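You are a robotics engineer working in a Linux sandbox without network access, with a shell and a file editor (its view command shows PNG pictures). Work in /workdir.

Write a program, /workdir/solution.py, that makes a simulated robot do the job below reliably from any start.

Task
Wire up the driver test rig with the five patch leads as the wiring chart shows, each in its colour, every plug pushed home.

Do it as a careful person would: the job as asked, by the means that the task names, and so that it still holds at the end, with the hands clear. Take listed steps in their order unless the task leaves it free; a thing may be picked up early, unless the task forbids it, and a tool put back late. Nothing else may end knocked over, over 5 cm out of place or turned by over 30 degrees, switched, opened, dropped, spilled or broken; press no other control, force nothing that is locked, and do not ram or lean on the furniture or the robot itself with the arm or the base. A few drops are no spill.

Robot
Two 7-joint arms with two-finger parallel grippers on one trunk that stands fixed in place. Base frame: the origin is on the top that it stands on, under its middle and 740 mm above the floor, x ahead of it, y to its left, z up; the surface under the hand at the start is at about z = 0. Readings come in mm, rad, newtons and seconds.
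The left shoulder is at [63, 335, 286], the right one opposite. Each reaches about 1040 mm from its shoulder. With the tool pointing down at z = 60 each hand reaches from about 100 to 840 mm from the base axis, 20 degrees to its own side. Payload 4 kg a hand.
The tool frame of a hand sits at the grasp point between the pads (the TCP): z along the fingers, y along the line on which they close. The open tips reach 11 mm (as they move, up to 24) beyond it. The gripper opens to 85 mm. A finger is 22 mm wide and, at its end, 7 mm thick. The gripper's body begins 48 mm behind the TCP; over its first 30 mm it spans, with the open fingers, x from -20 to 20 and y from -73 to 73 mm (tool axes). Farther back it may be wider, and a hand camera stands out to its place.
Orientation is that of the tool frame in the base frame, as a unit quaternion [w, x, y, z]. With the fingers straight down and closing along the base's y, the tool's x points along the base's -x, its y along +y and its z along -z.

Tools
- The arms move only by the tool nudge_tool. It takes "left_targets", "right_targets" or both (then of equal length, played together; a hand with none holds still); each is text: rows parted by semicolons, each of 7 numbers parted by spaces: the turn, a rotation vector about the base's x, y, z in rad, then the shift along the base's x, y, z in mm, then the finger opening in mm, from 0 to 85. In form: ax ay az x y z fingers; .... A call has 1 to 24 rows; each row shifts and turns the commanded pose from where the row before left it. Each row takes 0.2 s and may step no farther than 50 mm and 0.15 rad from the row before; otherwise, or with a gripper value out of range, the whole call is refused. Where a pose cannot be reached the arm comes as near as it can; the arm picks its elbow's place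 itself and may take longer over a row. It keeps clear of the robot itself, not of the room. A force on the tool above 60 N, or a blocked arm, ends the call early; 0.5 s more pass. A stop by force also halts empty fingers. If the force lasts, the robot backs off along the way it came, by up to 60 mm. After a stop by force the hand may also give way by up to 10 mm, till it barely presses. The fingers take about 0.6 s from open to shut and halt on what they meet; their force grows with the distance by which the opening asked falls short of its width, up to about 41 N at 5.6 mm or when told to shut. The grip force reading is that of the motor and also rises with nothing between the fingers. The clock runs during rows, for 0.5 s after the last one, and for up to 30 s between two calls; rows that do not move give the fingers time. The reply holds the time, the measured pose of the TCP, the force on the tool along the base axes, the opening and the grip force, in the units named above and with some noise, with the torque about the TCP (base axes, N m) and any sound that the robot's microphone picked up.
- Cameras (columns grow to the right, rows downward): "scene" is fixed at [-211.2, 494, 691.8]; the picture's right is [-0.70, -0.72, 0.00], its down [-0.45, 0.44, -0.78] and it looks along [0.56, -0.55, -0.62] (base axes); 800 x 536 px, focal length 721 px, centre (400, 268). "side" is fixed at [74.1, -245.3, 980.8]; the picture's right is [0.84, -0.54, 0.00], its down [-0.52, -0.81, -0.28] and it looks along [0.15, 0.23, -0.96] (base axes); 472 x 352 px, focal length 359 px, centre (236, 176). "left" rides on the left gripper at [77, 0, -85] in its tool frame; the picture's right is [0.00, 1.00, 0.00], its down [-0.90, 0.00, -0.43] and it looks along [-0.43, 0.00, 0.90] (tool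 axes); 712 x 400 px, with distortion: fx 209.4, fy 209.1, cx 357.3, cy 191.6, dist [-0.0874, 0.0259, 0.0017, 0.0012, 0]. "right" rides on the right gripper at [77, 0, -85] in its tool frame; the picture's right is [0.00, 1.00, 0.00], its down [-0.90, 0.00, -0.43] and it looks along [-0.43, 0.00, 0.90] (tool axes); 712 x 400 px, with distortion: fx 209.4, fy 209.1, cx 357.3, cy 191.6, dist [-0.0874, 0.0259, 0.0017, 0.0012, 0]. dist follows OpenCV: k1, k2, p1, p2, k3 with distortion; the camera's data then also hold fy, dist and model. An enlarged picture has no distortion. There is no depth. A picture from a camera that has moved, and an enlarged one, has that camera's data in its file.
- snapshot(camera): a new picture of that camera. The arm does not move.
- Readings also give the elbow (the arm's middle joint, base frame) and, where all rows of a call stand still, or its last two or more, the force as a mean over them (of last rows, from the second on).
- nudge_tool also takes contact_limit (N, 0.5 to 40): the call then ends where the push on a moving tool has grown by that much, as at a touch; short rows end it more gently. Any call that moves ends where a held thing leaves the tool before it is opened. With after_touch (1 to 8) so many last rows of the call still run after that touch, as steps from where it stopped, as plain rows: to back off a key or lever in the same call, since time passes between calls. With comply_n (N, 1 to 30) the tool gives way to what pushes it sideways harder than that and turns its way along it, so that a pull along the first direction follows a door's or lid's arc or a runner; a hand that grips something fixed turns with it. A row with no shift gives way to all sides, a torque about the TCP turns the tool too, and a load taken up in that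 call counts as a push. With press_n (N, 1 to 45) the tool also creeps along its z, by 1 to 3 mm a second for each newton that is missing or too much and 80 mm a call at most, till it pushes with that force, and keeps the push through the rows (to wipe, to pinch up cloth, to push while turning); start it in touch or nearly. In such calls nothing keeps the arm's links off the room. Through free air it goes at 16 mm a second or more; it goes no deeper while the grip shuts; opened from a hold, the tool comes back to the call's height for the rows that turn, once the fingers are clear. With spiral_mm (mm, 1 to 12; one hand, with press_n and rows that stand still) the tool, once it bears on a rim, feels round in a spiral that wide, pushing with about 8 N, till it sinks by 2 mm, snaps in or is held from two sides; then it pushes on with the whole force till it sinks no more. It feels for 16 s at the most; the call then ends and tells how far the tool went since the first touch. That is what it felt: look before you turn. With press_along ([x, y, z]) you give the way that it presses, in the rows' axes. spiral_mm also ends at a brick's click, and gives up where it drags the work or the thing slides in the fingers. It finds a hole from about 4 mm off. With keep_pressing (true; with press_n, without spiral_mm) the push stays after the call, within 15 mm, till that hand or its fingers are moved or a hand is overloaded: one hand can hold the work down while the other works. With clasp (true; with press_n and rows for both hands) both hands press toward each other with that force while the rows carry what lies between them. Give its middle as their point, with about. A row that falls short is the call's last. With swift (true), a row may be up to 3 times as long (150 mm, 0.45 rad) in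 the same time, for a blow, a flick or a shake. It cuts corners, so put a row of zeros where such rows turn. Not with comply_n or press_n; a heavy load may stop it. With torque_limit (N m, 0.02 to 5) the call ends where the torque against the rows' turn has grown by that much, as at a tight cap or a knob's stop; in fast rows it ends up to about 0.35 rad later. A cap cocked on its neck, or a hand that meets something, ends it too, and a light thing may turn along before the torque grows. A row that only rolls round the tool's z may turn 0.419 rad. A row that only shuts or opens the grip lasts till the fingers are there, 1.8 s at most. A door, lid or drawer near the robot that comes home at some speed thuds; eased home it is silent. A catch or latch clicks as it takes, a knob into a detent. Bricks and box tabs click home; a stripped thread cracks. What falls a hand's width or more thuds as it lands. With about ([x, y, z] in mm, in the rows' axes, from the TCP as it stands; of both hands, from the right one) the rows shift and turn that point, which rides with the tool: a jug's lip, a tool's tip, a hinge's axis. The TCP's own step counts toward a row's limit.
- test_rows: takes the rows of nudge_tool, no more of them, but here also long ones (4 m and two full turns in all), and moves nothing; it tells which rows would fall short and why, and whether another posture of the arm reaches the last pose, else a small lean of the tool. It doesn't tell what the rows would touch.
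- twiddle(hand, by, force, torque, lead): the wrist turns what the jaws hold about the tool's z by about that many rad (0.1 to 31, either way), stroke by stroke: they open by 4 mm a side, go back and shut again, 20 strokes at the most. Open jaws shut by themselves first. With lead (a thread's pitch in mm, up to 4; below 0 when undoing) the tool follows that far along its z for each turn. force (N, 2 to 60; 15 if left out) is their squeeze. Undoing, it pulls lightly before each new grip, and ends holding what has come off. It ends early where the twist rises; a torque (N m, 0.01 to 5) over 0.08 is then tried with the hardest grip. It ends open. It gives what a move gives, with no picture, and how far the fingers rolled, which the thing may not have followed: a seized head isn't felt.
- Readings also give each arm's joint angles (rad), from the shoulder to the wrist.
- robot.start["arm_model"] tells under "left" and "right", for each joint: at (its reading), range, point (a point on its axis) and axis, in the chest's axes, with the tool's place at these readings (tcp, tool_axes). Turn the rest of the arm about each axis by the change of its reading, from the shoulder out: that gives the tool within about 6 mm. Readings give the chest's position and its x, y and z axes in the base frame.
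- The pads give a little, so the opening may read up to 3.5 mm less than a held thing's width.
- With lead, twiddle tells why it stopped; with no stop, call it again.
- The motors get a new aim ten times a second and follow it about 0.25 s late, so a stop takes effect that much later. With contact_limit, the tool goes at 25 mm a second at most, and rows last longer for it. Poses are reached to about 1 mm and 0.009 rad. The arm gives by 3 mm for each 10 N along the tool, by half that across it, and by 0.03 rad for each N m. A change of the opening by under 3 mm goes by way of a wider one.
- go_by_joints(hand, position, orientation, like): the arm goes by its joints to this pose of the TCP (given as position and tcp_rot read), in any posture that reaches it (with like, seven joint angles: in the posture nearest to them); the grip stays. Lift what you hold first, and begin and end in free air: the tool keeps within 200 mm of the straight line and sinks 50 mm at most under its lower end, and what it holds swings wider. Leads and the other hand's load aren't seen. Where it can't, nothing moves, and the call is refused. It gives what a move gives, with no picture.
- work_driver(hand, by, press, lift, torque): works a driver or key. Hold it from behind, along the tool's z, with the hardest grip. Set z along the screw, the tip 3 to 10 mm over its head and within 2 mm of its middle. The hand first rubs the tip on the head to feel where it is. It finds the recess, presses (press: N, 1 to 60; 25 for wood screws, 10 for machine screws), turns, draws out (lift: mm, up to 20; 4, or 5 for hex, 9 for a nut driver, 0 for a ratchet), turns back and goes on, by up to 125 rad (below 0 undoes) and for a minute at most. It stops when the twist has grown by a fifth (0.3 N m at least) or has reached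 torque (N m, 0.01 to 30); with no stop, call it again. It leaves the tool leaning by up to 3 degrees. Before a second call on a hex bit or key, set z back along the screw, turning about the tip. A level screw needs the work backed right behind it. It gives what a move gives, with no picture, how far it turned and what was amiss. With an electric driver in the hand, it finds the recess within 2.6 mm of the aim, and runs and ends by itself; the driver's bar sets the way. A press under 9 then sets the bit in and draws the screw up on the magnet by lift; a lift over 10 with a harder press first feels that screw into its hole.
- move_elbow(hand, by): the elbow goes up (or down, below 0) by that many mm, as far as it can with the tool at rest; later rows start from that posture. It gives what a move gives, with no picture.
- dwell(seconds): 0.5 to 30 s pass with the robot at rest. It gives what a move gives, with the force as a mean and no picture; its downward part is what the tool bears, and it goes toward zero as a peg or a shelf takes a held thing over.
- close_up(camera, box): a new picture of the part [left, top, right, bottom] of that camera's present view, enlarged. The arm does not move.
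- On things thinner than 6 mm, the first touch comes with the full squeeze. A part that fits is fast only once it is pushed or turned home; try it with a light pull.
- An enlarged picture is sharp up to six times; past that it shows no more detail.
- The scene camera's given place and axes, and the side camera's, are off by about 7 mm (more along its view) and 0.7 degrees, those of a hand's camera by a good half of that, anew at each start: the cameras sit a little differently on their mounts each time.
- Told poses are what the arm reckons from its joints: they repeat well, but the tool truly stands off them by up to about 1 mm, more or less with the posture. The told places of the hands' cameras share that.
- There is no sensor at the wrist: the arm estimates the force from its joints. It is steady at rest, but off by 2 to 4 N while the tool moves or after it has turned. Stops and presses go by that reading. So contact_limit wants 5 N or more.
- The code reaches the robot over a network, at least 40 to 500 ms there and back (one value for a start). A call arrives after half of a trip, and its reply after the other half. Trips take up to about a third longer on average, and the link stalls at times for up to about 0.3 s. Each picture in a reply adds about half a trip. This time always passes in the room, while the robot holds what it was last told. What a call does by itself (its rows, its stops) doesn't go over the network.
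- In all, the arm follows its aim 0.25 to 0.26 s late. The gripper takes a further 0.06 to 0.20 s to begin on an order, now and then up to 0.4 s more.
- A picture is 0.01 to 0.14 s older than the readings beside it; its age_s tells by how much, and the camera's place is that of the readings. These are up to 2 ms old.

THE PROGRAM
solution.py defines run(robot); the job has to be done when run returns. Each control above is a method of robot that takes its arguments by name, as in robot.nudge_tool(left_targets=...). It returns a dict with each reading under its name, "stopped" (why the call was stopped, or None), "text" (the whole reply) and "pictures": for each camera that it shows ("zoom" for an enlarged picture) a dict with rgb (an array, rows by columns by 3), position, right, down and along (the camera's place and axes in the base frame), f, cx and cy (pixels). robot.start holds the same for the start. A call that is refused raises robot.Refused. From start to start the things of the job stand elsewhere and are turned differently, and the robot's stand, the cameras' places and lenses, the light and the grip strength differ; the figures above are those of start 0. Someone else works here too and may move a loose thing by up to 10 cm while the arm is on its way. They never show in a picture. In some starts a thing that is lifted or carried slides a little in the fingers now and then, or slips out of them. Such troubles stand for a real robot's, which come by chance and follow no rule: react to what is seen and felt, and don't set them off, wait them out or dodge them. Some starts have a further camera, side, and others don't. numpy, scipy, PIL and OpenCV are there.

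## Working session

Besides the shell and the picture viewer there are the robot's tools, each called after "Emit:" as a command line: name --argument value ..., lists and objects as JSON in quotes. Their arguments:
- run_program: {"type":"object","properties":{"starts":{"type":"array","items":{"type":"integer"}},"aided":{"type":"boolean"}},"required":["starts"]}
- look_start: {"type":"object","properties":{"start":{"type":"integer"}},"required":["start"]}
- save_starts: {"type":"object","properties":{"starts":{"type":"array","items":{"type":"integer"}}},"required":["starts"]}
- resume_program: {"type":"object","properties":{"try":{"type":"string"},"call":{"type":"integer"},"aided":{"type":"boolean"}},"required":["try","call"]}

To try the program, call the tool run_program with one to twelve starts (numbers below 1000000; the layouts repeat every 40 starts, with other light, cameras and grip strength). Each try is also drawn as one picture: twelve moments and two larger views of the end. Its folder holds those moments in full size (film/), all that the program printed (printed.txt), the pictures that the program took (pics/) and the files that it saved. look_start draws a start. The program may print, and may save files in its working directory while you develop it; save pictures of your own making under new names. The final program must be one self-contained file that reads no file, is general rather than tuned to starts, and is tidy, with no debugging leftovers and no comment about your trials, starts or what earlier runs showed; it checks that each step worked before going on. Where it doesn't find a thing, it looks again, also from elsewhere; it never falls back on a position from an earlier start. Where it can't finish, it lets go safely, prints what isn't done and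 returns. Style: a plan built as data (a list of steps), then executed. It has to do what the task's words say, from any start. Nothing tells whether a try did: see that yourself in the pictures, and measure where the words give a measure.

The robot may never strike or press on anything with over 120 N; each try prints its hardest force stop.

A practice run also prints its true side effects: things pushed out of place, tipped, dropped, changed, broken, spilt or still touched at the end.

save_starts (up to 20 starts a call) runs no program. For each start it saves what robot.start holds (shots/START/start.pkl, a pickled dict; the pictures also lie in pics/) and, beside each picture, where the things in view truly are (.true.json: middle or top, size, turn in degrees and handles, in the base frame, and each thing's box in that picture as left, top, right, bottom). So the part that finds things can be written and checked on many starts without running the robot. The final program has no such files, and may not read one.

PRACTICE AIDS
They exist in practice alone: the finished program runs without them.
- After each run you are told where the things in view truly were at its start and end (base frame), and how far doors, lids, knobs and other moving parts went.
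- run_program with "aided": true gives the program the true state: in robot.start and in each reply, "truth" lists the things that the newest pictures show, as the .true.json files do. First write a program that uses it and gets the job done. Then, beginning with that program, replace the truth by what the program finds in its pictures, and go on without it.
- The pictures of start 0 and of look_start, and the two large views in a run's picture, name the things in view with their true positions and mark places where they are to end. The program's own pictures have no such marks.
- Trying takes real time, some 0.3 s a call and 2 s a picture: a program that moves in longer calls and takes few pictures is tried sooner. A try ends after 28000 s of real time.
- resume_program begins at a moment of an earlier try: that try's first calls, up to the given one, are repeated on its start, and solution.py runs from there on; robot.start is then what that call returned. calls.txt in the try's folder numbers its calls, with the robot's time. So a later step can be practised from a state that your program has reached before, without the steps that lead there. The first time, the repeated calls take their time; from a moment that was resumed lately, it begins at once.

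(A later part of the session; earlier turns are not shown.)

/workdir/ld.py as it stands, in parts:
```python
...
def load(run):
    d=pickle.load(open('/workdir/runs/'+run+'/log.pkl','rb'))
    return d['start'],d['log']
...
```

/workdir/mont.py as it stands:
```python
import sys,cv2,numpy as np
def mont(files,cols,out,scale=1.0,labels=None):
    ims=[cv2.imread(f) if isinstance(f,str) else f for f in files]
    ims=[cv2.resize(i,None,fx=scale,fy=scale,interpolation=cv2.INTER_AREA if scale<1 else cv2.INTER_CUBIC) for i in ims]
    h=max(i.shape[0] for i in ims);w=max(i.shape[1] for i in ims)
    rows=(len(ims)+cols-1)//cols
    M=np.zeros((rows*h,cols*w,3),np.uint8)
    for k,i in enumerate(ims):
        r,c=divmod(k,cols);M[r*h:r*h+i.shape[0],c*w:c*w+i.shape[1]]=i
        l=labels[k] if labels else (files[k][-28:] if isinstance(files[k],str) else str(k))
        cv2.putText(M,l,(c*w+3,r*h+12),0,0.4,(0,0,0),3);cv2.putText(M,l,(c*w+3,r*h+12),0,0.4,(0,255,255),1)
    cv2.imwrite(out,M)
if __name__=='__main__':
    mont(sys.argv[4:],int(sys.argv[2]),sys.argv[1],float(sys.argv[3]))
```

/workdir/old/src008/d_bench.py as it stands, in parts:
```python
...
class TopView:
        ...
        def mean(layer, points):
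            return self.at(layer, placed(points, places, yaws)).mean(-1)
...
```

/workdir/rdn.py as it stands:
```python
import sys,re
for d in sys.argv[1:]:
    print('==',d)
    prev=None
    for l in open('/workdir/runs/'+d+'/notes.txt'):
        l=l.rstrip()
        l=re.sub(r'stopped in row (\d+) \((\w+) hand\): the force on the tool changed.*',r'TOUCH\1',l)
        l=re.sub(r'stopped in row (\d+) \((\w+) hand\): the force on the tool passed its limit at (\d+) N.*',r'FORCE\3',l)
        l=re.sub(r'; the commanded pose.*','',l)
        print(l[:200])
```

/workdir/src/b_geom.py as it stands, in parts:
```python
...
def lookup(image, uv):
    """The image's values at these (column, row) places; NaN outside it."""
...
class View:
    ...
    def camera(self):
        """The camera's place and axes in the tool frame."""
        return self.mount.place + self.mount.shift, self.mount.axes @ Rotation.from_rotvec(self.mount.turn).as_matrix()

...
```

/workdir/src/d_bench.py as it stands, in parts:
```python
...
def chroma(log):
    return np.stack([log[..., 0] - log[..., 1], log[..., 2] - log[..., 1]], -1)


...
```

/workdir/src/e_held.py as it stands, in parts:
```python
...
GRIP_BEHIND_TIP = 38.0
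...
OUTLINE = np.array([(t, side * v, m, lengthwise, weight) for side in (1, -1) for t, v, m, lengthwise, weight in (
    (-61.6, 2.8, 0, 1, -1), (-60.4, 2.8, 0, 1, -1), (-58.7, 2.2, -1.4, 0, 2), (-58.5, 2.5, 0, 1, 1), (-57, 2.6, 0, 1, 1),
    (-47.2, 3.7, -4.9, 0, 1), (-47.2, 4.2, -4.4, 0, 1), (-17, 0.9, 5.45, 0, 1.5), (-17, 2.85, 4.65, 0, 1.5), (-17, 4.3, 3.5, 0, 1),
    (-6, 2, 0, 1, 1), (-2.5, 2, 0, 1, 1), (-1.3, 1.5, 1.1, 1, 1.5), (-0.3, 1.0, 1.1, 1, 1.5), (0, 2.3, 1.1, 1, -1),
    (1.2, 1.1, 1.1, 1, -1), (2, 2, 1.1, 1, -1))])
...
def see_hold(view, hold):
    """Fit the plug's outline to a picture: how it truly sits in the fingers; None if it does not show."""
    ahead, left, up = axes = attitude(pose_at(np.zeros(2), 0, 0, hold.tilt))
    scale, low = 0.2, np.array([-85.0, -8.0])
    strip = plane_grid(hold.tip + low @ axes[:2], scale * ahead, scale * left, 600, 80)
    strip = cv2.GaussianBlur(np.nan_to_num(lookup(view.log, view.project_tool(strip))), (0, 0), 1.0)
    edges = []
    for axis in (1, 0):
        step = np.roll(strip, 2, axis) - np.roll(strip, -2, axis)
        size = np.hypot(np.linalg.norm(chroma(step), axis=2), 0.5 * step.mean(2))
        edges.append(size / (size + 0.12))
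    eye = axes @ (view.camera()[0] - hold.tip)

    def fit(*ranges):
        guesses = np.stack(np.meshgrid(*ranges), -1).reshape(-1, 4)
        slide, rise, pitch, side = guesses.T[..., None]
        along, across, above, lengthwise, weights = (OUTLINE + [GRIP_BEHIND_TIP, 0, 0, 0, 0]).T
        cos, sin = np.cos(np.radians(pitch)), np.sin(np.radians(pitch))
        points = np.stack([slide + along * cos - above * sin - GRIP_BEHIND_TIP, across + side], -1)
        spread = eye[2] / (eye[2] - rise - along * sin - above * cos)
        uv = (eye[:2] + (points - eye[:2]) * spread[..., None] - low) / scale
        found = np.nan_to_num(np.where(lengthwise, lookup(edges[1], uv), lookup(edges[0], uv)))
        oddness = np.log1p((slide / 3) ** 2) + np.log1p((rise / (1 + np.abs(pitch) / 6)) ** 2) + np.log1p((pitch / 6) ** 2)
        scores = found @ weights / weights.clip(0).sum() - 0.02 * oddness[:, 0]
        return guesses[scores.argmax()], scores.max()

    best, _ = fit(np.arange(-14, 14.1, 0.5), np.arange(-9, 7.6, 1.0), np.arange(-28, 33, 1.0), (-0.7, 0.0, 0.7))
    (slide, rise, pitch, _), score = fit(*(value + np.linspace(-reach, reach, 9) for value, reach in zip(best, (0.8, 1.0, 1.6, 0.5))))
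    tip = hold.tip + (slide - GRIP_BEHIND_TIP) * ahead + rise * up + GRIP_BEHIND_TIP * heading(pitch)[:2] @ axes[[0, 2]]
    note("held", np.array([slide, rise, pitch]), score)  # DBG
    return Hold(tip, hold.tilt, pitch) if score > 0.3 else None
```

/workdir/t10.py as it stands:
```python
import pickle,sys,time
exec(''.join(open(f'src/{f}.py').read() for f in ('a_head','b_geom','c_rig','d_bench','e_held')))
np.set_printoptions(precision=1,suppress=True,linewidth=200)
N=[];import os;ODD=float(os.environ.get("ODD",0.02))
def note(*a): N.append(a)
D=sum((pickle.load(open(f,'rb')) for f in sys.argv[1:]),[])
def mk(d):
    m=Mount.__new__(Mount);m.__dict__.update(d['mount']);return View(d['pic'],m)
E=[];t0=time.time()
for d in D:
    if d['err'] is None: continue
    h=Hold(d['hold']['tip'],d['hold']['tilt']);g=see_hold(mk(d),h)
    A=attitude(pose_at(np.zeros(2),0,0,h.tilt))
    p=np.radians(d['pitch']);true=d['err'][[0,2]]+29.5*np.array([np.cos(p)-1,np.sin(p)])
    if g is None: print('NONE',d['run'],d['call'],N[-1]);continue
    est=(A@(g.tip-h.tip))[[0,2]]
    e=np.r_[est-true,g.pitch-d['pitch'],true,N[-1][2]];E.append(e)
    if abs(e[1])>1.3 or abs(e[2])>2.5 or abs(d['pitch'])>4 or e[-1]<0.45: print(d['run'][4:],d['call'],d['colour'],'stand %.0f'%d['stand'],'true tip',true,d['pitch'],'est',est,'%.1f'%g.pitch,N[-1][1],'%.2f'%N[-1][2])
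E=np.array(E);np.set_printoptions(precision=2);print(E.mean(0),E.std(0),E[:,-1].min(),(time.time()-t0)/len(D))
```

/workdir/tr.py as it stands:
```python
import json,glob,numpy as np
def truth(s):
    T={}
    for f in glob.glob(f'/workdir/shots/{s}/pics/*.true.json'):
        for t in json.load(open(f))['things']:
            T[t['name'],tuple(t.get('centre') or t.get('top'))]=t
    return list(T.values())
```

View /workdir/tmp/a.png

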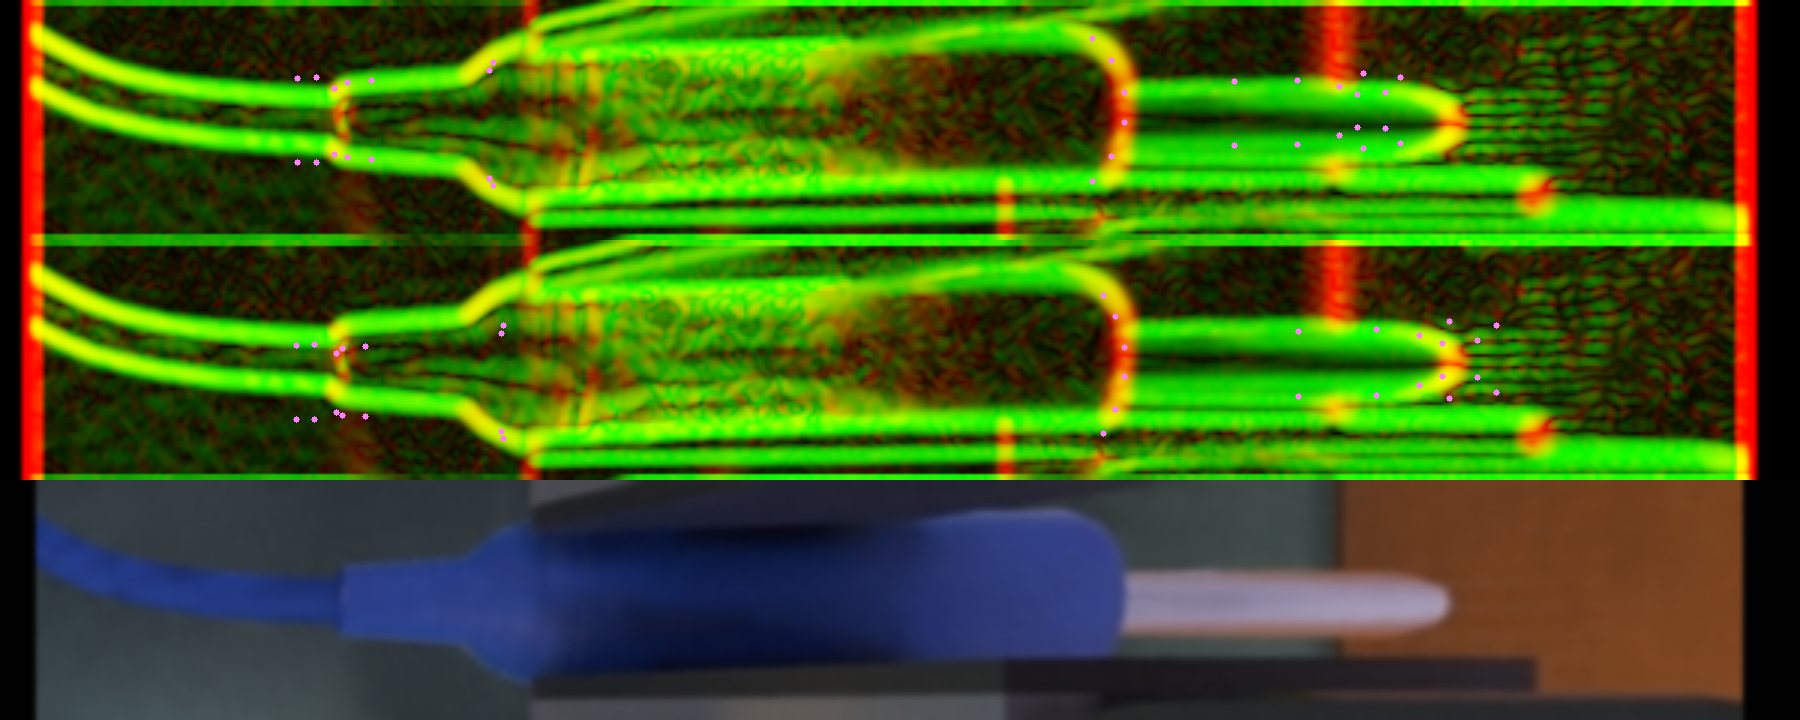

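```bash
cd /workdir; python3 - <<'E'
s=open('src/e_held.py').read()
a=s.index("    def fit(*ranges):");b=s.index("    tip = hold.tip + (slide")
s=s[:a]+'''    along, across, above, lengthwise, weights = (OUTLINE + [GRIP_BEHIND_TIP, 0, 0, 0, 0]).T
    ends = np.c_[weights * (along < 0), weights * (along > 0)] / weights.clip(0).sum()

    def fit(*ranges):
        guesses = np.stack(np.meshgrid(*ranges), -1).reshape(-1, 3)
        slide, rise, pitch = guesses.T[..., None]
        cos, sin = np.cos(np.radians(pitch)), np.sin(np.radians(pitch))
        spread = eye[2] / (eye[2] - rise - along * sin - above * cos)
        matches = []
        for side in np.arange(-0.8, 0.9, 0.4):
            points = np.stack(np.broadcast_arrays(slide + along * cos - above * sin - GRIP_BEHIND_TIP, across + side), -1)
            found = np.nan_to_num(lookup(edges, (eye[:2] + (points - eye[:2]) * spread[..., None] - low) / scale))
            matches.append(np.where(lengthwise, found[..., 1], found[..., 0]) @ ends)
        oddness = np.log1p((slide / 3) ** 2) + np.log1p((rise / (1 + np.abs(pitch) / 6)) ** 2) + np.log1p((pitch / 6) ** 2)
        scores = np.max(matches, axis=0).sum(1) - 0.02 * oddness[:, 0]
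        return guesses[scores.argmax()], scores.max()

    best, _ = fit(np.arange(-14, 14.1, 0.5), np.arange(-9, 7.6, 1.0), np.arange(-28, 33, 1.0))
    (slide, rise, pitch), score = fit(*(value + np.linspace(-reach, reach, 9) for value, reach in zip(best, (0.8, 1.0, 1.6))))
'''+s[b:]
s=s.replace('''    edges = []
    for axis in (1, 0):
        step = np.roll(strip, 2, axis) - np.roll(strip, -2, axis)
        size = np.hypot(np.linalg.norm(chroma(step), axis=2), 0.5 * step.mean(2))
        edges.append(size / (size + 0.12))
    eye = axes @ (view.camera()[0] - hold.tip)

''','''    steps = np.stack([np.roll(strip, 2, axis) - np.roll(strip, -2, axis) for axis in (1, 0)], 2)
    edges = np.hypot(np.linalg.norm(chroma(steps), axis=-1), 0.5 * steps.mean(-1))
    edges /= edges + 0.12
    eye = axes @ (view.camera()[0] - hold.tip)
''')
open('src/e_held.py','w').write(s)
E
python3 t10.py tmp/held12.pkl | tail -24; python3 rdn.py 012_start25 | cut -c1-200 | grep -v -e ' push ' -e ' enter ' | head -90
```

```text
start1 248 yellow stand 45 true tip [-1.6 -1.5] 0 est [-1.2 -0.1] -0.2 [-1.2  0.  -0.2] 0.71
start5 125 blue stand 44 true tip [-0.9 -0.2] 2 est [-0.9  1.8] 2.4 [-0.9  0.2  2.4] 0.62
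start11 82 yellow stand 46 true tip [-0.3  3. ] 6 est [-0.2  3.6] 5.4 [0.  0.  5.4] 0.70
start11 214 black stand 45 true tip [-1.6  4.6] 5 est [-1.1  4.3] 5.0 [-1.  1.  5.] 0.64
start18 137 yellow stand 45 true tip [0.4 2.8] 8 est [-1.8  3.1] 5.4 [-1.6 -0.5  5.4] 0.66
start24 146 blue stand 46 true tip [ 0.1 -1.8] -5 est [-0.5 -2.1] -5.0 [-0.4  1.2 -5. ] 0.69
start25 94 blue stand 46 true tip [-0.4 10.1] 21 est [-1.9  9.1] 17.8 [-0.1 -2.5 17.8] 0.54
start31 259 black stand 45 true tip [-4.2  7.6] 24 est [-3.4  6.2] 21.6 [-0.7 -7.8 21.6] 0.50
start31 291 black stand 44 true tip [-3.6 12.8] 16 est [-4.  13.3] 15.8 [-2.6  3.  15.8] 0.56
start31 392 black stand 45 true tip [-2.4 13.4] 18 est [-2.9 13.6] 15.8 [-1.5  3.2 15.8] 0.57
start35 208 red stand 47 true tip [-0.4 -1.7] -6 est [ 0.4 -2.3] -5.8 [ 0.6  1.5 -5.8] 0.65
[-0.18  0.25 -0.25 -0.46  0.2   0.67] [0.71 0.53 0.62 0.96 2.18 0.05] 0.5034341578966838 0.35319487447661113
== 012_start25
15 t21 survey [434.6 13.2 35.2] [-5.8 7.2 5.6] [-0.1 0.1 0.2]
21 t28 order [green blue yellow black red] {}
21 t28 choose green [[[345.6 -98.7] 95.1 1.44] [[387.3 -94.3] 94.9 1.41]] 0.39
23 t34 grasp (plug green [346.7 -97.8] 96.1 1.50) cost 0.68 firm True
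26 t40 grip [ 347.8 -107.4 25.8 96.1 3. 0. ] 32 gap 11.3
26 t40 landing 9 [0.00 [ 194.5 -126.7]] hang [ 264.5 -126.7 400. 0. 3. 0. ]
42 t68 choose green [[[ 168.6 -144.6] 170.0 1.38]] 0.70
45 t77 grasp (plug green [ 168. -144.1] 169.4 1.50) cost 0.09 firm True
48 t83 grip [ 177.4 -145.9 25.8 169.4 3. 0. ] 24 gap 11.3
65 t109 choose blue [[[354.5 240.6] 100.0 1.37] [[395.8 248.3] 99.4 1.32]] 0.62
67 t115 grasp (plug blue [355.4 240.1] 100.6 1.49) cost 0.00 firm True
70 t121 grip [354.2 230. 28. 100.6 3. -8. ] 20 gap 11.7
70 t121 landing 8 [0.00 [ 174.5 -126.7]] hang [ 244.5 -126.7 400. 0. 3. 0. ]
86 t148 choose blue [[[ 207.4 -118.2] 116.1 1.44]] 0.56
88 t154 grasp (plug blue [ 207.7 -117.1] 116.1 1.50) cost 1.17 firm True
91 t160 grip [ 211.9 -125.7 25.8 116.1 3. 0. ] 32 gap 11.3
117 t197 PULL 6
118 t200 holding the plug did not snap home 11.3 [377.5 -78.6 63. 0.1 3. -0.5]
119 t201 put down [334. -47.6 27.8 56.1 3. 0. ]
121 t207 TROUBLE the plug did not snap home
129 t219 choose blue [[[365.1 -34.3] 27.3 1.33]] 0.39
131 t223 grasp (plug blue [365.4 -34. ] 28.8 1.43) cost 0.32 firm True
134 t229 grip [357. -38.7 25.8 28.8 3. 0. ] 32 gap 11.3
155 t258 choose yellow [[[244.5 55. ] 95.5 1.46] [[286.1 58.1] 94.5 1.45]] 0.39
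157 t264 grasp (plug yellow [245.3 56.4] 94.9 1.50) cost 0.50 firm True
160 t269 grip [246.1 46.9 25.8 94.9 3. 0. ] 32 gap 11.3
160 t269 landing 4 [0.00 [274.7 153.3]] hang [344.7 153.2 400. 0. -10. 0. ]
175 t295 choose yellow [[[248.7 153. ] 109.4 1.45]] 0.48
177 t301 grasp (plug yellow [249.4 153.3] 109.4 1.50) cost 0.18 firm True
180 t306 grip [252.5 144.3 25.8 109.4 3. 0. ] 24 gap 11.3
196 t332 choose black [[[ 213.5 -202.5] 125.7 1.29] [[ 246.3 -180.3] 128.2 1.26]] 0.52
198 t339 grasp (plug black [ 213.9 -202.4] 123.9 1.25) cost 0.12 firm True
201 t345 grip [ 219.3 -210.4 25.8 123.9 3. 0. ] 24 gap 11.3
201 t345 landing 5 [-0.00 [234.7 113.3]] hang [304.7 113.2 400. 0. -10. 0. ]
217 t372 choose black [[[217.8 105.3] 123.9 1.27]] 0.50
219 t378 grasp (plug black [217.3 107.4] 124.5 1.37) cost 0.34 firm True
222 t384 grip [222.7 99.4 25.8 124.5 3. 0. ] 32 gap 11.3
238 t410 choose red [[[192. 385.1] 76.7 1.26] [[232.5 374.6] 77.9 1.25]] 7.31
240 t415 grasp (plug red [233.5 376.8] 79.1 1.21) cost 2.54 firm False
243 t421 grip [236.3 356.3 30.9 79.1 36. 15. ] 20 gap 9.40
243 t421 landing None [1.73 [194.7 73.3]] hang [264.7 73.3 400. 0. -10. 0. ]
244 t422 holding the arm was stopped: stopped in row 3 (left hand): the held thing left the tool
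245 t424 TROUBLE the arm was stopped: stopped in row 3 (left hand): the held thing left the tool
252 t433 choose red [[[231.4 375.3] 78.8 1.27] [[192.2 385.2] 76.1 1.26]] 8.52
254 t439 grasp (plug red [232.1 377. ] 78.2 1.22) cost 1.59 firm False
257 t444 grip [234. 353.6 30.9 78.2 36. 15. ] 20 gap 10.1
257 t444 landing None [1.73 [194.7 73.3]] hang [264.7 73.3 400. 0. -10. 0. ]
258 t446 holding the arm was stopped: stopped in row 3 (left hand): the held thing left the tool
259 t448 TROUBLE the arm was stopped: stopped in row 3 (left hand): the held thing left the tool
266 t457 choose red [[[231. 375.] 77.6 1.26] [[192.1 385.1] 77.3 1.26]] 9.86
268 t463 grasp (plug red [231.7 376.2] 77.0 1.21) cost 1.41 firm False
271 t468 grip [233.2 352.7 30.9 77. 36. 15. ] 20 gap 9.40
271 t468 landing None [1.73 [194.7 73.3]] hang [264.7 73.3 400. 0. -10. 0. ]
272 t470 holding the arm was stopped: stopped in row 3 (left hand): the held thing left the tool
273 t471 TROUBLE the arm was stopped: stopped in row 3 (left hand): the held thing left the tool
280 t481 choose red [[[191.8 385. ] 78.5 1.26] [[229.2 375.6] 78.2 1.25]] None
280 t481 TROUBLE no part of it can be gripped
284 t485 choose red [[[192.1 385.1] 77.3 1.26] [[229.4 375.6] 78.8 1.25]] None
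284 t485 TROUBLE no part of it can be gripped
288 t488 choose red [[[192.1 384.9] 77.3 1.28] [[229.2 375.4] 78.8 1.27]] None
288 t488 TROUBLE no part of it can be gripped
292 t492 choose red [[[191.7 385. ] 77.9 1.25] [[228.9 375.7] 79.4 1.25]] None
292 t492 TROUBLE no part of it can be gripped
296 t496 choose red [[[229. 375.8] 78.8 1.26] [[191.8 385.3] 77.9 1.25]] None
296 t496 TROUBLE no part of it can be gripped
300 t500 choose red [[[229.2 375.6] 78.8 1.25] [[191.8 384.8] 77.9 1.25]] 7.10
302 t505 grasp (plug red [230.2 377.3] 78.2 1.22) cost 1.95 firm False
305 t511 grip [232.1 353.8 30.9 78.2 36. 15. ] 20 gap 10.1
305 t511 landing None [1.73 [194.7 73.3]] hang [264.7 73.3 400. 0. -10. 0. ]
306 t513 holding the arm was stopped: stopped in row 3 (left hand): the held thing left the tool
307 t514 TROUBLE the arm was stopped: stopped in row 3 (left hand): the held thing left the tool
314 t523 choose red [[[192.1 385.1] 77.3 1.26] [[227.2 375.7] 80.0 1.26]] 8.90
316 t529 grasp (plug red [228.3 377.6] 79.4 1.21) cost 2.21 firm False
319 t535 grip [230.7 354.2 30.9 79.4 36. 15. ] 20 gap 9.80
319 t535 landing None [2.13 [214.7 73.3]] hang [284.7 73.3 400. 0. -10. 0. ]
320 t536 holding the arm was stopped: stopped in row 3 (left hand): the held thing left the tool
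321 t538 TROUBLE the arm was stopped: stopped in row 3 (left hand): the held thing left the tool
328 t547 choose red [[[226.4 375.6] 79.4 1.26] [[191.8 385. ] 78.5 1.26]] 10.0
330 t553 grasp (plug red [227.8 377.5] 80.0 1.22) cost 2.81 firm False
333 t558 grip [230.4 354.2 30.9 80. 36. 15. ] 20 gap 9.80
333 t558 landing None [2.13 [214.7 73.3]] hang [284.7 73.3 400. 0. -10. 0. ]
334 t560 holding the arm was stopped: stopped in row 3 (left hand): the held thing left the tool
335 t561 TROUBLE the arm was stopped: stopped in row 3 (left hand): the held thing left the tool
342 t571 choose red [[[191.8 385. ] 77.3 1.27] [[226.6 375.6] 80.6 1.26]] None
342 t571 TROUBLE no part of it can be gripped
346 t575 choose red [[[192. 384.9] 76.7 1.27] [[226.8 375.6] 80.0 1.26]] None
346 t575 TROUBLE no part of it can be gripped
350 t579 choose red [[[191.9 384.9] 77.3 1.26] [[226.8 375.8] 80.0 1.26]] None
350 t579 TROUBLE no part of it can be gripped
```

```bash
cd /workdir; cat t7.py; ls shots | head -50 | tr '\n' ' '; ls shots/25 shots/25/pics; python3 - <<'E'
import json,glob
j=json.load(open(glob.glob('/workdir/shots/25/pics/*scene.true.json')[0]))
T=j['things'] if isinstance(j,dict) else j
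for t in T: print({k:v for k,v in t.items() if k not in('box',)})
E
```

```text
import time,pickle
exec(open('solution.py').read())
from tr import truth
class R: pass
for s in range(40):
    r=R();r.start=pickle.load(open(f'shots/{s}/start.pkl','rb'))
    T=truth(s);ch=[t for t in T if t['name']=='wiring chart'][0]['centre']
    fx=435.5 if ch[0]>620 else 385.5
    cy=min((-87,-37,13,63,113),key=lambda c:abs(c-23-ch[1]-12))
    job=Job(r);job.rig=Rig(np.array([fx,cy,36.]),0.,np.array([268,216,138,86,11,-38,-92,-141,-216,-268.]));job.room=Room(job.arm,job.rig)
    out=[]
    for c in COLOURS:
        G=[]
        for t in T:
            if t['name']==c+' banana plug':
                yaw=(t['yaw']+90)%180
                G+=list(job.room.grasps(Piece("plug",c,np.array(t['centre'][:2]),yaw,1)))
        g=min(G,key=lambda g:g.cost,default=None)
        if g is None: out.append(c+' NONE')
        elif g.cost>0: out.append('%s %s %s'%(c,g.pose.round(0),g.firm))
    h=Hold(np.array([-37.4,0,22.3]),3.)
    h=usual_hold();rolls=[job.room.aim_pose(h,i,14)[5] for i in range(10)]
    ok=[job.room.allows(job.room.aim_pose(h,i,14)) and job.room.allows(job.room.aim_pose(h,i,-10)) for i in range(10)]
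    print(s,fx,cy,out,[int(x) for x in rolls] if any(rolls) and s in(1,6,14,22) else '', '' if all(ok) else ok)
0 1 10 11 12 13 14 15 16 17 18 19 2 20 21 22 23 24 25 26 27 28 29 3 30 31 32 33 34 35 36 37 38 39 4 5 6 7 8 9 shots/25:
pics
start.pkl

shots/25/pics:
000_left.json
000_left.png
000_left.true.json
000_right.json
000_right.png
000_right.true.json
000_scene.json
000_scene.png
000_scene.true.json
000_side.json
000_side.png
000_side.true.json
{'name': 'red patch lead', 'centre': [185.0, 269.0, 2.0], 'corners': [[153.0, 206.0, 2.0], [183.0, 198.0, 2.0], [225.0, 345.0, 6.0], [185.0, 355.0, 6.0]], 'top_z': 6.0}
{'name': 'red banana plug', 'centre': [192.0, 383.0, 6.0], 'size': [12.0, 12.0, 59.0], 'yaw': -14.0, 'tilt': 90, 'foot_top_z': [-2.0, 13.0]}
{'name': 'red banana plug', 'centre': [232.0, 373.0, 6.0], 'size': [12.0, 12.0, 59.0], 'yaw': -14.0, 'tilt': 90, 'foot_top_z': [-2.0, 13.0]}
{'name': 'yellow patch lead', 'centre': [277.0, -54.0, 2.0], 'corners': [[248.0, 28.0, 6.0], [269.0, -124.0, 2.0], [300.0, -121.0, 2.0], [290.0, 32.0, 6.0]], 'top_z': 6.0}
{'name': 'yellow banana plug', 'centre': [245.0, 56.0, 6.0], 'size': [12.0, 12.0, 59.0], 'yaw': 6.0, 'tilt': 90, 'foot_top_z': [-2.0, 13.0]}
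{'name': 'yellow banana plug', 'centre': [287.0, 60.0, 6.0], 'size': [12.0, 12.0, 59.0], 'yaw': 6.0, 'tilt': 90, 'foot_top_z': [-2.0, 13.0]}
{'name': 'black patch lead', 'centre': [296.0, -283.0, 2.0], 'corners': [[230.0, -226.0, 6.0], [323.0, -348.0, 2.0], [348.0, -330.0, 2.0], [264.0, -202.0, 6.0]], 'top_z': 6.0}
{'name': 'black banana plug', 'centre': [214.0, -203.0, 6.0], 'size': [12.0, 12.0, 59.0], 'yaw': 35.0, 'tilt': 90, 'foot_top_z': [-2.0, 13.0]}
{'name': 'black banana plug', 'centre': [248.0, -179.0, 6.0], 'size': [12.0, 12.0, 59.0], 'yaw': 35.0, 'tilt': 90, 'foot_top_z': [-2.0, 13.0]}
{'name': 'blue patch lead', 'centre': [396.0, 134.0, 2.0], 'corners': [[360.0, 213.0, 6.0], [393.0, 63.0, 2.0], [423.0, 69.0, 2.0], [401.0, 220.0, 6.0]], 'top_z': 6.0}
{'name': 'blue banana plug', 'centre': [355.0, 241.0, 6.0], 'size': [12.0, 12.0, 59.0], 'yaw': 10.0, 'tilt': 90, 'foot_top_z': [-2.0, 13.0]}
{'name': 'blue banana plug', 'centre': [396.0, 248.0, 6.0], 'size': [12.0, 12.0, 59.0], 'yaw': 10.0, 'tilt': 90, 'foot_top_z': [-2.0, 13.0]}
{'name': 'green patch lead', 'centre': [378.0, -207.0, 2.0], 'corners': [[349.0, -125.0, 6.0], [369.0, -277.0, 2.0], [400.0, -274.0, 2.0], [391.0, -121.0, 6.0]], 'top_z': 6.0}
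{'name': 'green banana plug', 'centre': [346.0, -97.0, 6.0], 'size': [12.0, 12.0, 59.0], 'yaw': 6.0, 'tilt': 90, 'foot_top_z': [-2.0, 13.0]}
{'name': 'green banana plug', 'centre': [388.0, -93.0, 6.0], 'size': [12.0, 12.0, 59.0], 'yaw': 6.0, 'tilt': 90, 'foot_top_z': [-2.0, 13.0]}
{'name': 'wiring chart', 'centre': [643.0, -6.0, 133.0], 'size': [420.0, 193.0, 265.0], 'yaw': -88.0, 'tilt': 0, 'foot_top_z': [0.0, 265.0]}
```

```bash
cd /workdir; python3 - <<'E'
import cv2,glob,numpy as np
ims=[cv2.imread(glob.glob(f'/workdir/shots/{s}/pics/*scene.png')[0]) for s in (25,26,3,7)]
ims=[cv2.resize(i,(800,536)) for i in ims]
cv2.imwrite('tmp/a.png',np.vstack([np.hstack(ims[:2]),np.hstack(ims[2:])]))
E
```

```text
(no output)
```

View /workdir/tmp/a.png

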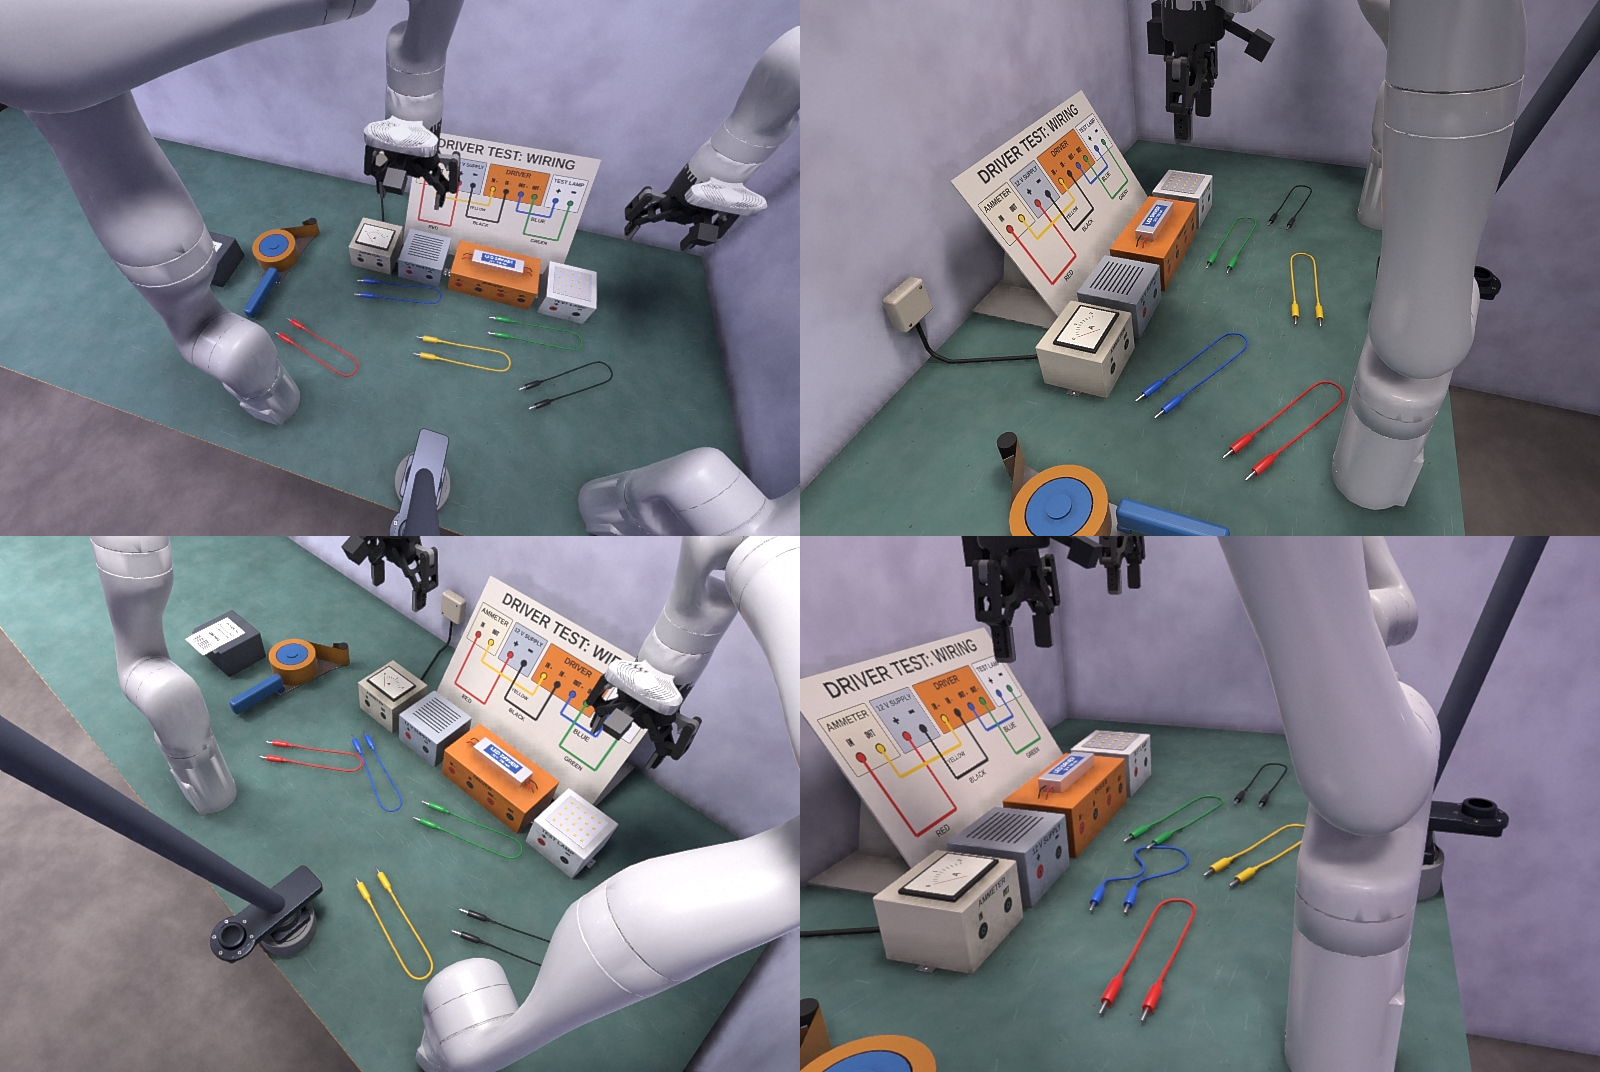

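```bash
cd /workdir; cat > t14.py <<'E'
import pickle,cv2,numpy as np,sys
from tr import truth
from mont import mont
ims=[];lab=[]
for s in map(int,sys.argv[2:]):
    st=pickle.load(open(f'shots/{s}/start.pkl','rb'))
    T=truth(s);ch=[t for t in T if t['name']=='wiring chart'][0]['centre']
    fx=435.5 if ch[0]>620 else 385.5
    cy=min((-87,-37,13,63,113),key=lambda c:abs(c-23-ch[1]-12))
    for cam in ('scene','side'):
        if cam not in st['pictures']: continue
        p=st['pictures'][cam]
        X,Y=np.meshgrid(np.arange(100,-400,-1.0),np.arange(750,250,-1.0),indexing='ij')
        P=np.stack([X+fx,Y+cy,X*0+float(sys.argv[1])],-1)-p['position']
        d=P@np.array(p['along']);u=p['cx']+p['f']*(P@np.array(p['right']))/d;v=p['cy']+p['f']*(P@np.array(p['down']))/d
        im=cv2.remap(p['rgb'][...,::-1].copy(),u.astype('f4'),v.astype('f4'),1)
        for k in range(0,500,50):
            im[k,::4]=255;im[::4,k]=255
        ims.append(im);lab.append(f'{s} {cam} {fx} {cy}')
mont(ims,4,'tmp/a.png',0.9,lab)
E
python3 t14.py 40 25 26 3 7 0 10 13 20
```

```text
(no output)
```

View /workdir/tmp/a.png

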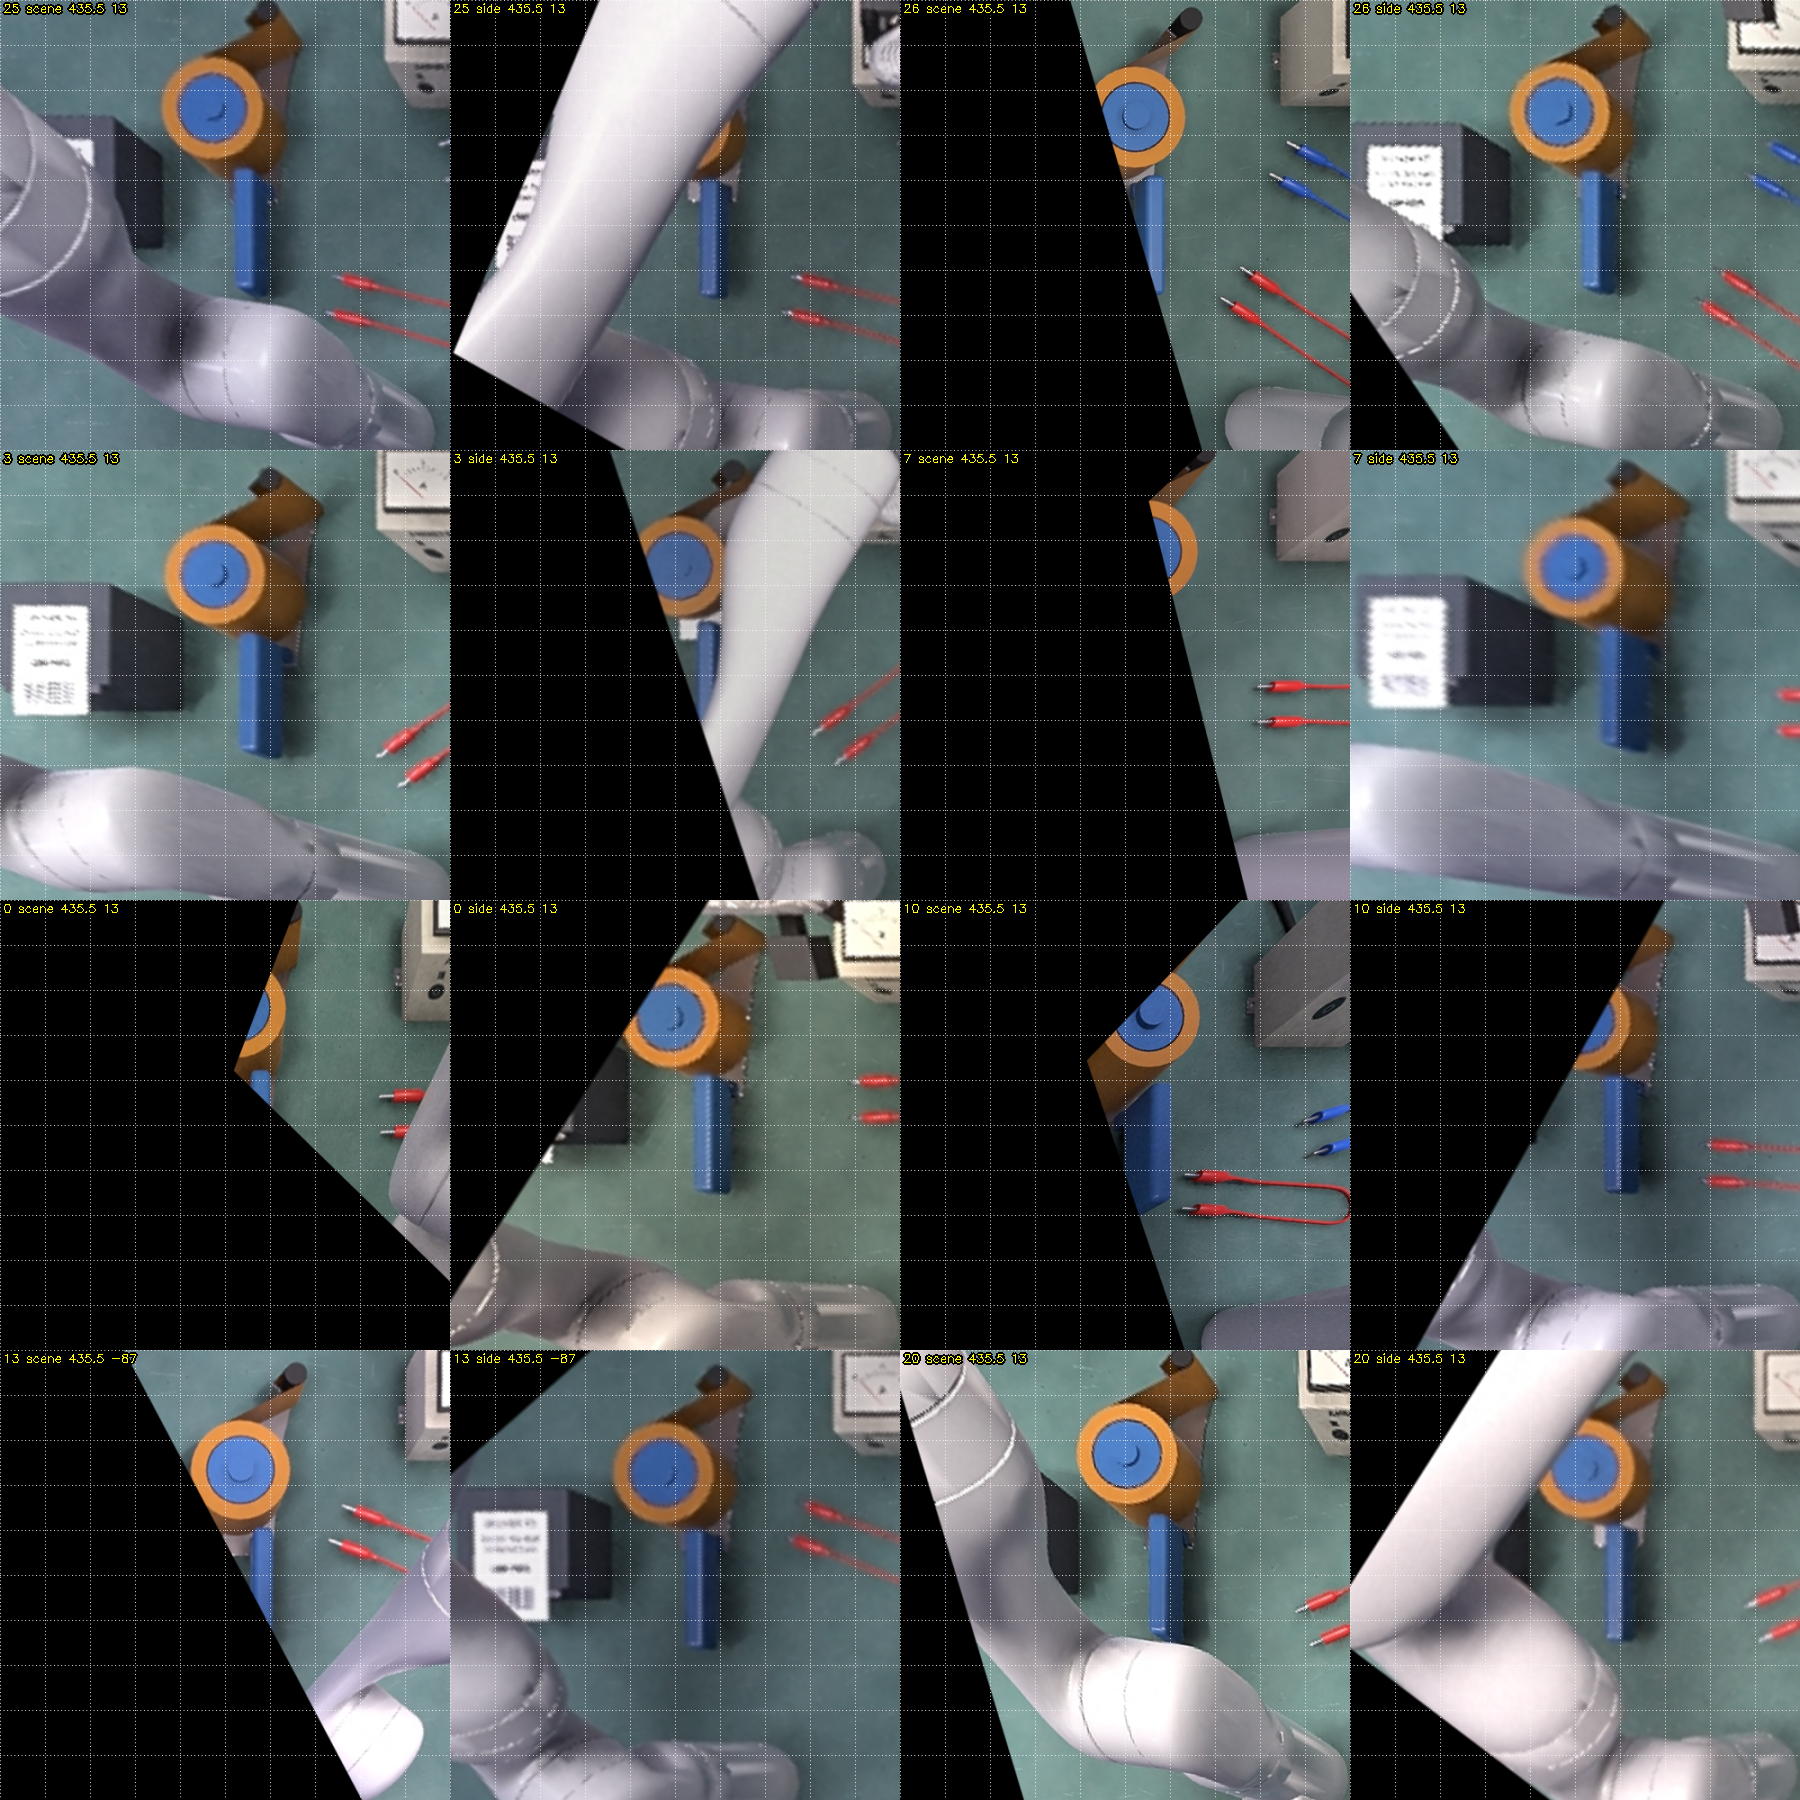

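```bash
cd /workdir; python3 - <<'E'
import glob,re
for f in sorted(glob.glob('runs/01[0-2]_*/notes.txt')):
    L=open(f).read().splitlines()
    for i,l in enumerate(L):
        m=re.search(r' grip \[(.*?)\] (\d+) gap (\S+)',l)
        if m:
            p=[float(x) for x in m.group(1).split()]
            if abs(p[4]-3)>1 or abs(p[5])>9 or not 10.9<float(m.group(3))<12.1:
                nxt=[x for x in L[i+1:i+4] if 'TROUBLE' in x or 'holding' in x]
                print(f[5:-10],p,m.group(2),m.group(3),nxt[0][9:70] if nxt else '')
E
```

```text
011_start14 [306.1, 287.9, 27.1, 98.2, 12.0, 0.0] 24 11.2 
011_start14 [220.0, 363.2, 29.3, 106.7, 36.0, 8.0] 20 11.2 
011_start14 [240.8, 79.3, 27.1, 270.0, 12.0, 0.0] 24 11.2 holding the arm fell short of its pose 11.2 [332.5 379.5 82.6
011_start14 [129.7, 180.6, 27.7, 110.6, 22.0, 0.0] 24 11.2 
011_start2 [172.2, 271.9, 27.1, 93.3, 36.0, 0.0] 24 11.1 
011_start22 [402.3, 74.7, 27.1, -1.5, 12.0, 0.0] 24 11.2 
011_start22 [163.3, 254.5, 27.1, 90.0, 36.0, 0.0] 24 11.2 
012_start1 [405.3, -178.5, 56.0, 0.0, 3.0, 0.0] 26 0.00 
012_start1 [331.5, -381.9, 27.5, 54.5, -30.0, 0.0] 24 11.2 
012_start1 [327.5, -245.6, 25.8, 28.8, 3.0, 0.0] 32 15.0 TROUBLE the fingers did not close on the plug alone
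012_start1 [204.8, -280.0, 25.8, 190.0, 3.0, 0.0] 20 2.40 
012_start11 [409.7, -179.0, 56.3, 0.0, 3.0, 0.0] 26 0.00 
012_start18 [101.2, 168.2, 27.7, 117.3, 22.0, 0.0] 24 11.2 
012_start18 [360.8, -379.0, 27.6, 98.8, -20.0, 0.0] 24 11.2 
012_start23 [358.9, -304.1, 56.0, -0.1, 3.0, 0.0] 26 0.00 
012_start23 [99.7, 151.0, 29.8, 95.1, 22.0, 8.0] 20 11.1 
012_start24 [409.3, 150.9, 55.5, -0.1, 3.0, 0.0] 26 0.00 
012_start24 [212.4, -13.7, 29.2, 262.4, 12.0, -8.0] 20 11.0 
012_start25 [236.3, 356.3, 30.9, 79.1, 36.0, 15.0] 20 9.40 holding the arm was stopped: stopped in row 3 (left hand): th
012_start25 [234.0, 353.6, 30.9, 78.2, 36.0, 15.0] 20 10.1 holding the arm was stopped: stopped in row 3 (left hand): th
012_start25 [233.2, 352.7, 30.9, 77.0, 36.0, 15.0] 20 9.40 holding the arm was stopped: stopped in row 3 (left hand): th
012_start25 [232.1, 353.8, 30.9, 78.2, 36.0, 15.0] 20 10.1 holding the arm was stopped: stopped in row 3 (left hand): th
012_start25 [230.7, 354.2, 30.9, 79.4, 36.0, 15.0] 20 9.80 holding the arm was stopped: stopped in row 3 (left hand): th
012_start25 [230.4, 354.2, 30.9, 80.0, 36.0, 15.0] 20 9.80 holding the arm was stopped: stopped in row 3 (left hand): th
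012_start25 [230.9, 354.6, 30.9, 80.0, 36.0, 15.0] 20 10.1 holding the arm was stopped: stopped in row 3 (left hand): th
012_start25 [230.7, 353.9, 30.9, 78.8, 36.0, 15.0] 20 10.1 holding the arm was stopped: stopped in row 3 (left hand): th
012_start25 [231.2, 353.0, 30.9, 80.0, 36.0, 15.0] 20 9.40 holding the arm was stopped: stopped in row 3 (left hand): th
012_start26 [231.3, 327.0, 30.4, 57.3, -10.0, 15.0] 20 0.00 TROUBLE the fingers did not close on the plug alone
012_start26 [231.0, 327.1, 30.4, 57.6, -10.0, 15.0] 20 8.40 TROUBLE the fingers did not close on the plug alone
012_start26 [228.4, 330.6, 30.4, 58.2, -10.0, 15.0] 20 6.00 TROUBLE the fingers did not close on the plug alone
012_start26 [227.9, 330.0, 30.4, 58.8, -10.0, 15.0] 20 0.00 TROUBLE the fingers did not close on the plug alone
012_start26 [227.7, 330.4, 30.4, 59.4, -10.0, 15.0] 20 8.40 TROUBLE the fingers did not close on the plug alone
012_start26 [227.4, 331.4, 30.4, 60.0, -10.0, 15.0] 20 0.00 TROUBLE the fingers did not close on the plug alone
012_start26 [227.5, 331.4, 30.4, 60.6, -10.0, 15.0] 20 0.00 TROUBLE the fingers did not close on the plug alone
012_start26 [227.1, 331.1, 30.4, 60.0, -10.0, 15.0] 20 0.00 TROUBLE the fingers did not close on the plug alone
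012_start26 [227.5, 331.2, 30.4, 60.0, -10.0, 15.0] 20 8.40 TROUBLE the fingers did not close on the plug alone
012_start31 [247.1, -113.1, 25.8, 58.2, 3.0, 0.0] 32 22.0 ROUBLE the fingers did not close on the plug alone
012_start31 [243.0, -110.1, 25.8, 60.0, 3.0, 0.0] 32 22.0 TROUBLE the fingers did not close on the plug alone
012_start31 [206.8, -163.1, 25.8, 75.0, 3.0, 0.0] 20 2.70 
012_start31 [353.6, -15.2, 25.8, 40.0, 3.0, 0.0] 24 12.2 
012_start31 [179.2, 252.4, 27.1, 80.6, 36.0, 0.0] 24 11.0 
012_start31 [168.6, 122.5, 27.1, 178.8, 12.0, 0.0] 24 11.8 
012_start35 [317.9, 217.9, 27.1, 80.6, 12.0, 0.0] 24 11.2 
012_start35 [190.0, 275.2, 27.5, 110.6, 30.0, 0.0] 24 11.2 
012_start35 [168.2, 73.4, 25.8, 84.9, 3.0, 0.0] 32 10.8 
012_start4 [215.3, 320.6, 27.1, 100.6, 36.0, 0.0] 24 11.2 
012_start5 [229.9, -321.4, 26.8, 90.0, -10.0, 0.0] 32 11.2 
012_start5 [403.2, -179.1, 56.4, 0.1, 3.0, 0.0] 26 0.00 
012_start5 [257.4, 198.3, 27.1, 67.3, 12.0, 0.0] 32 11.6 
012_start9 [201.6, 378.0, 29.7, 120.0, 30.0, 8.0] 20 11.2 
```

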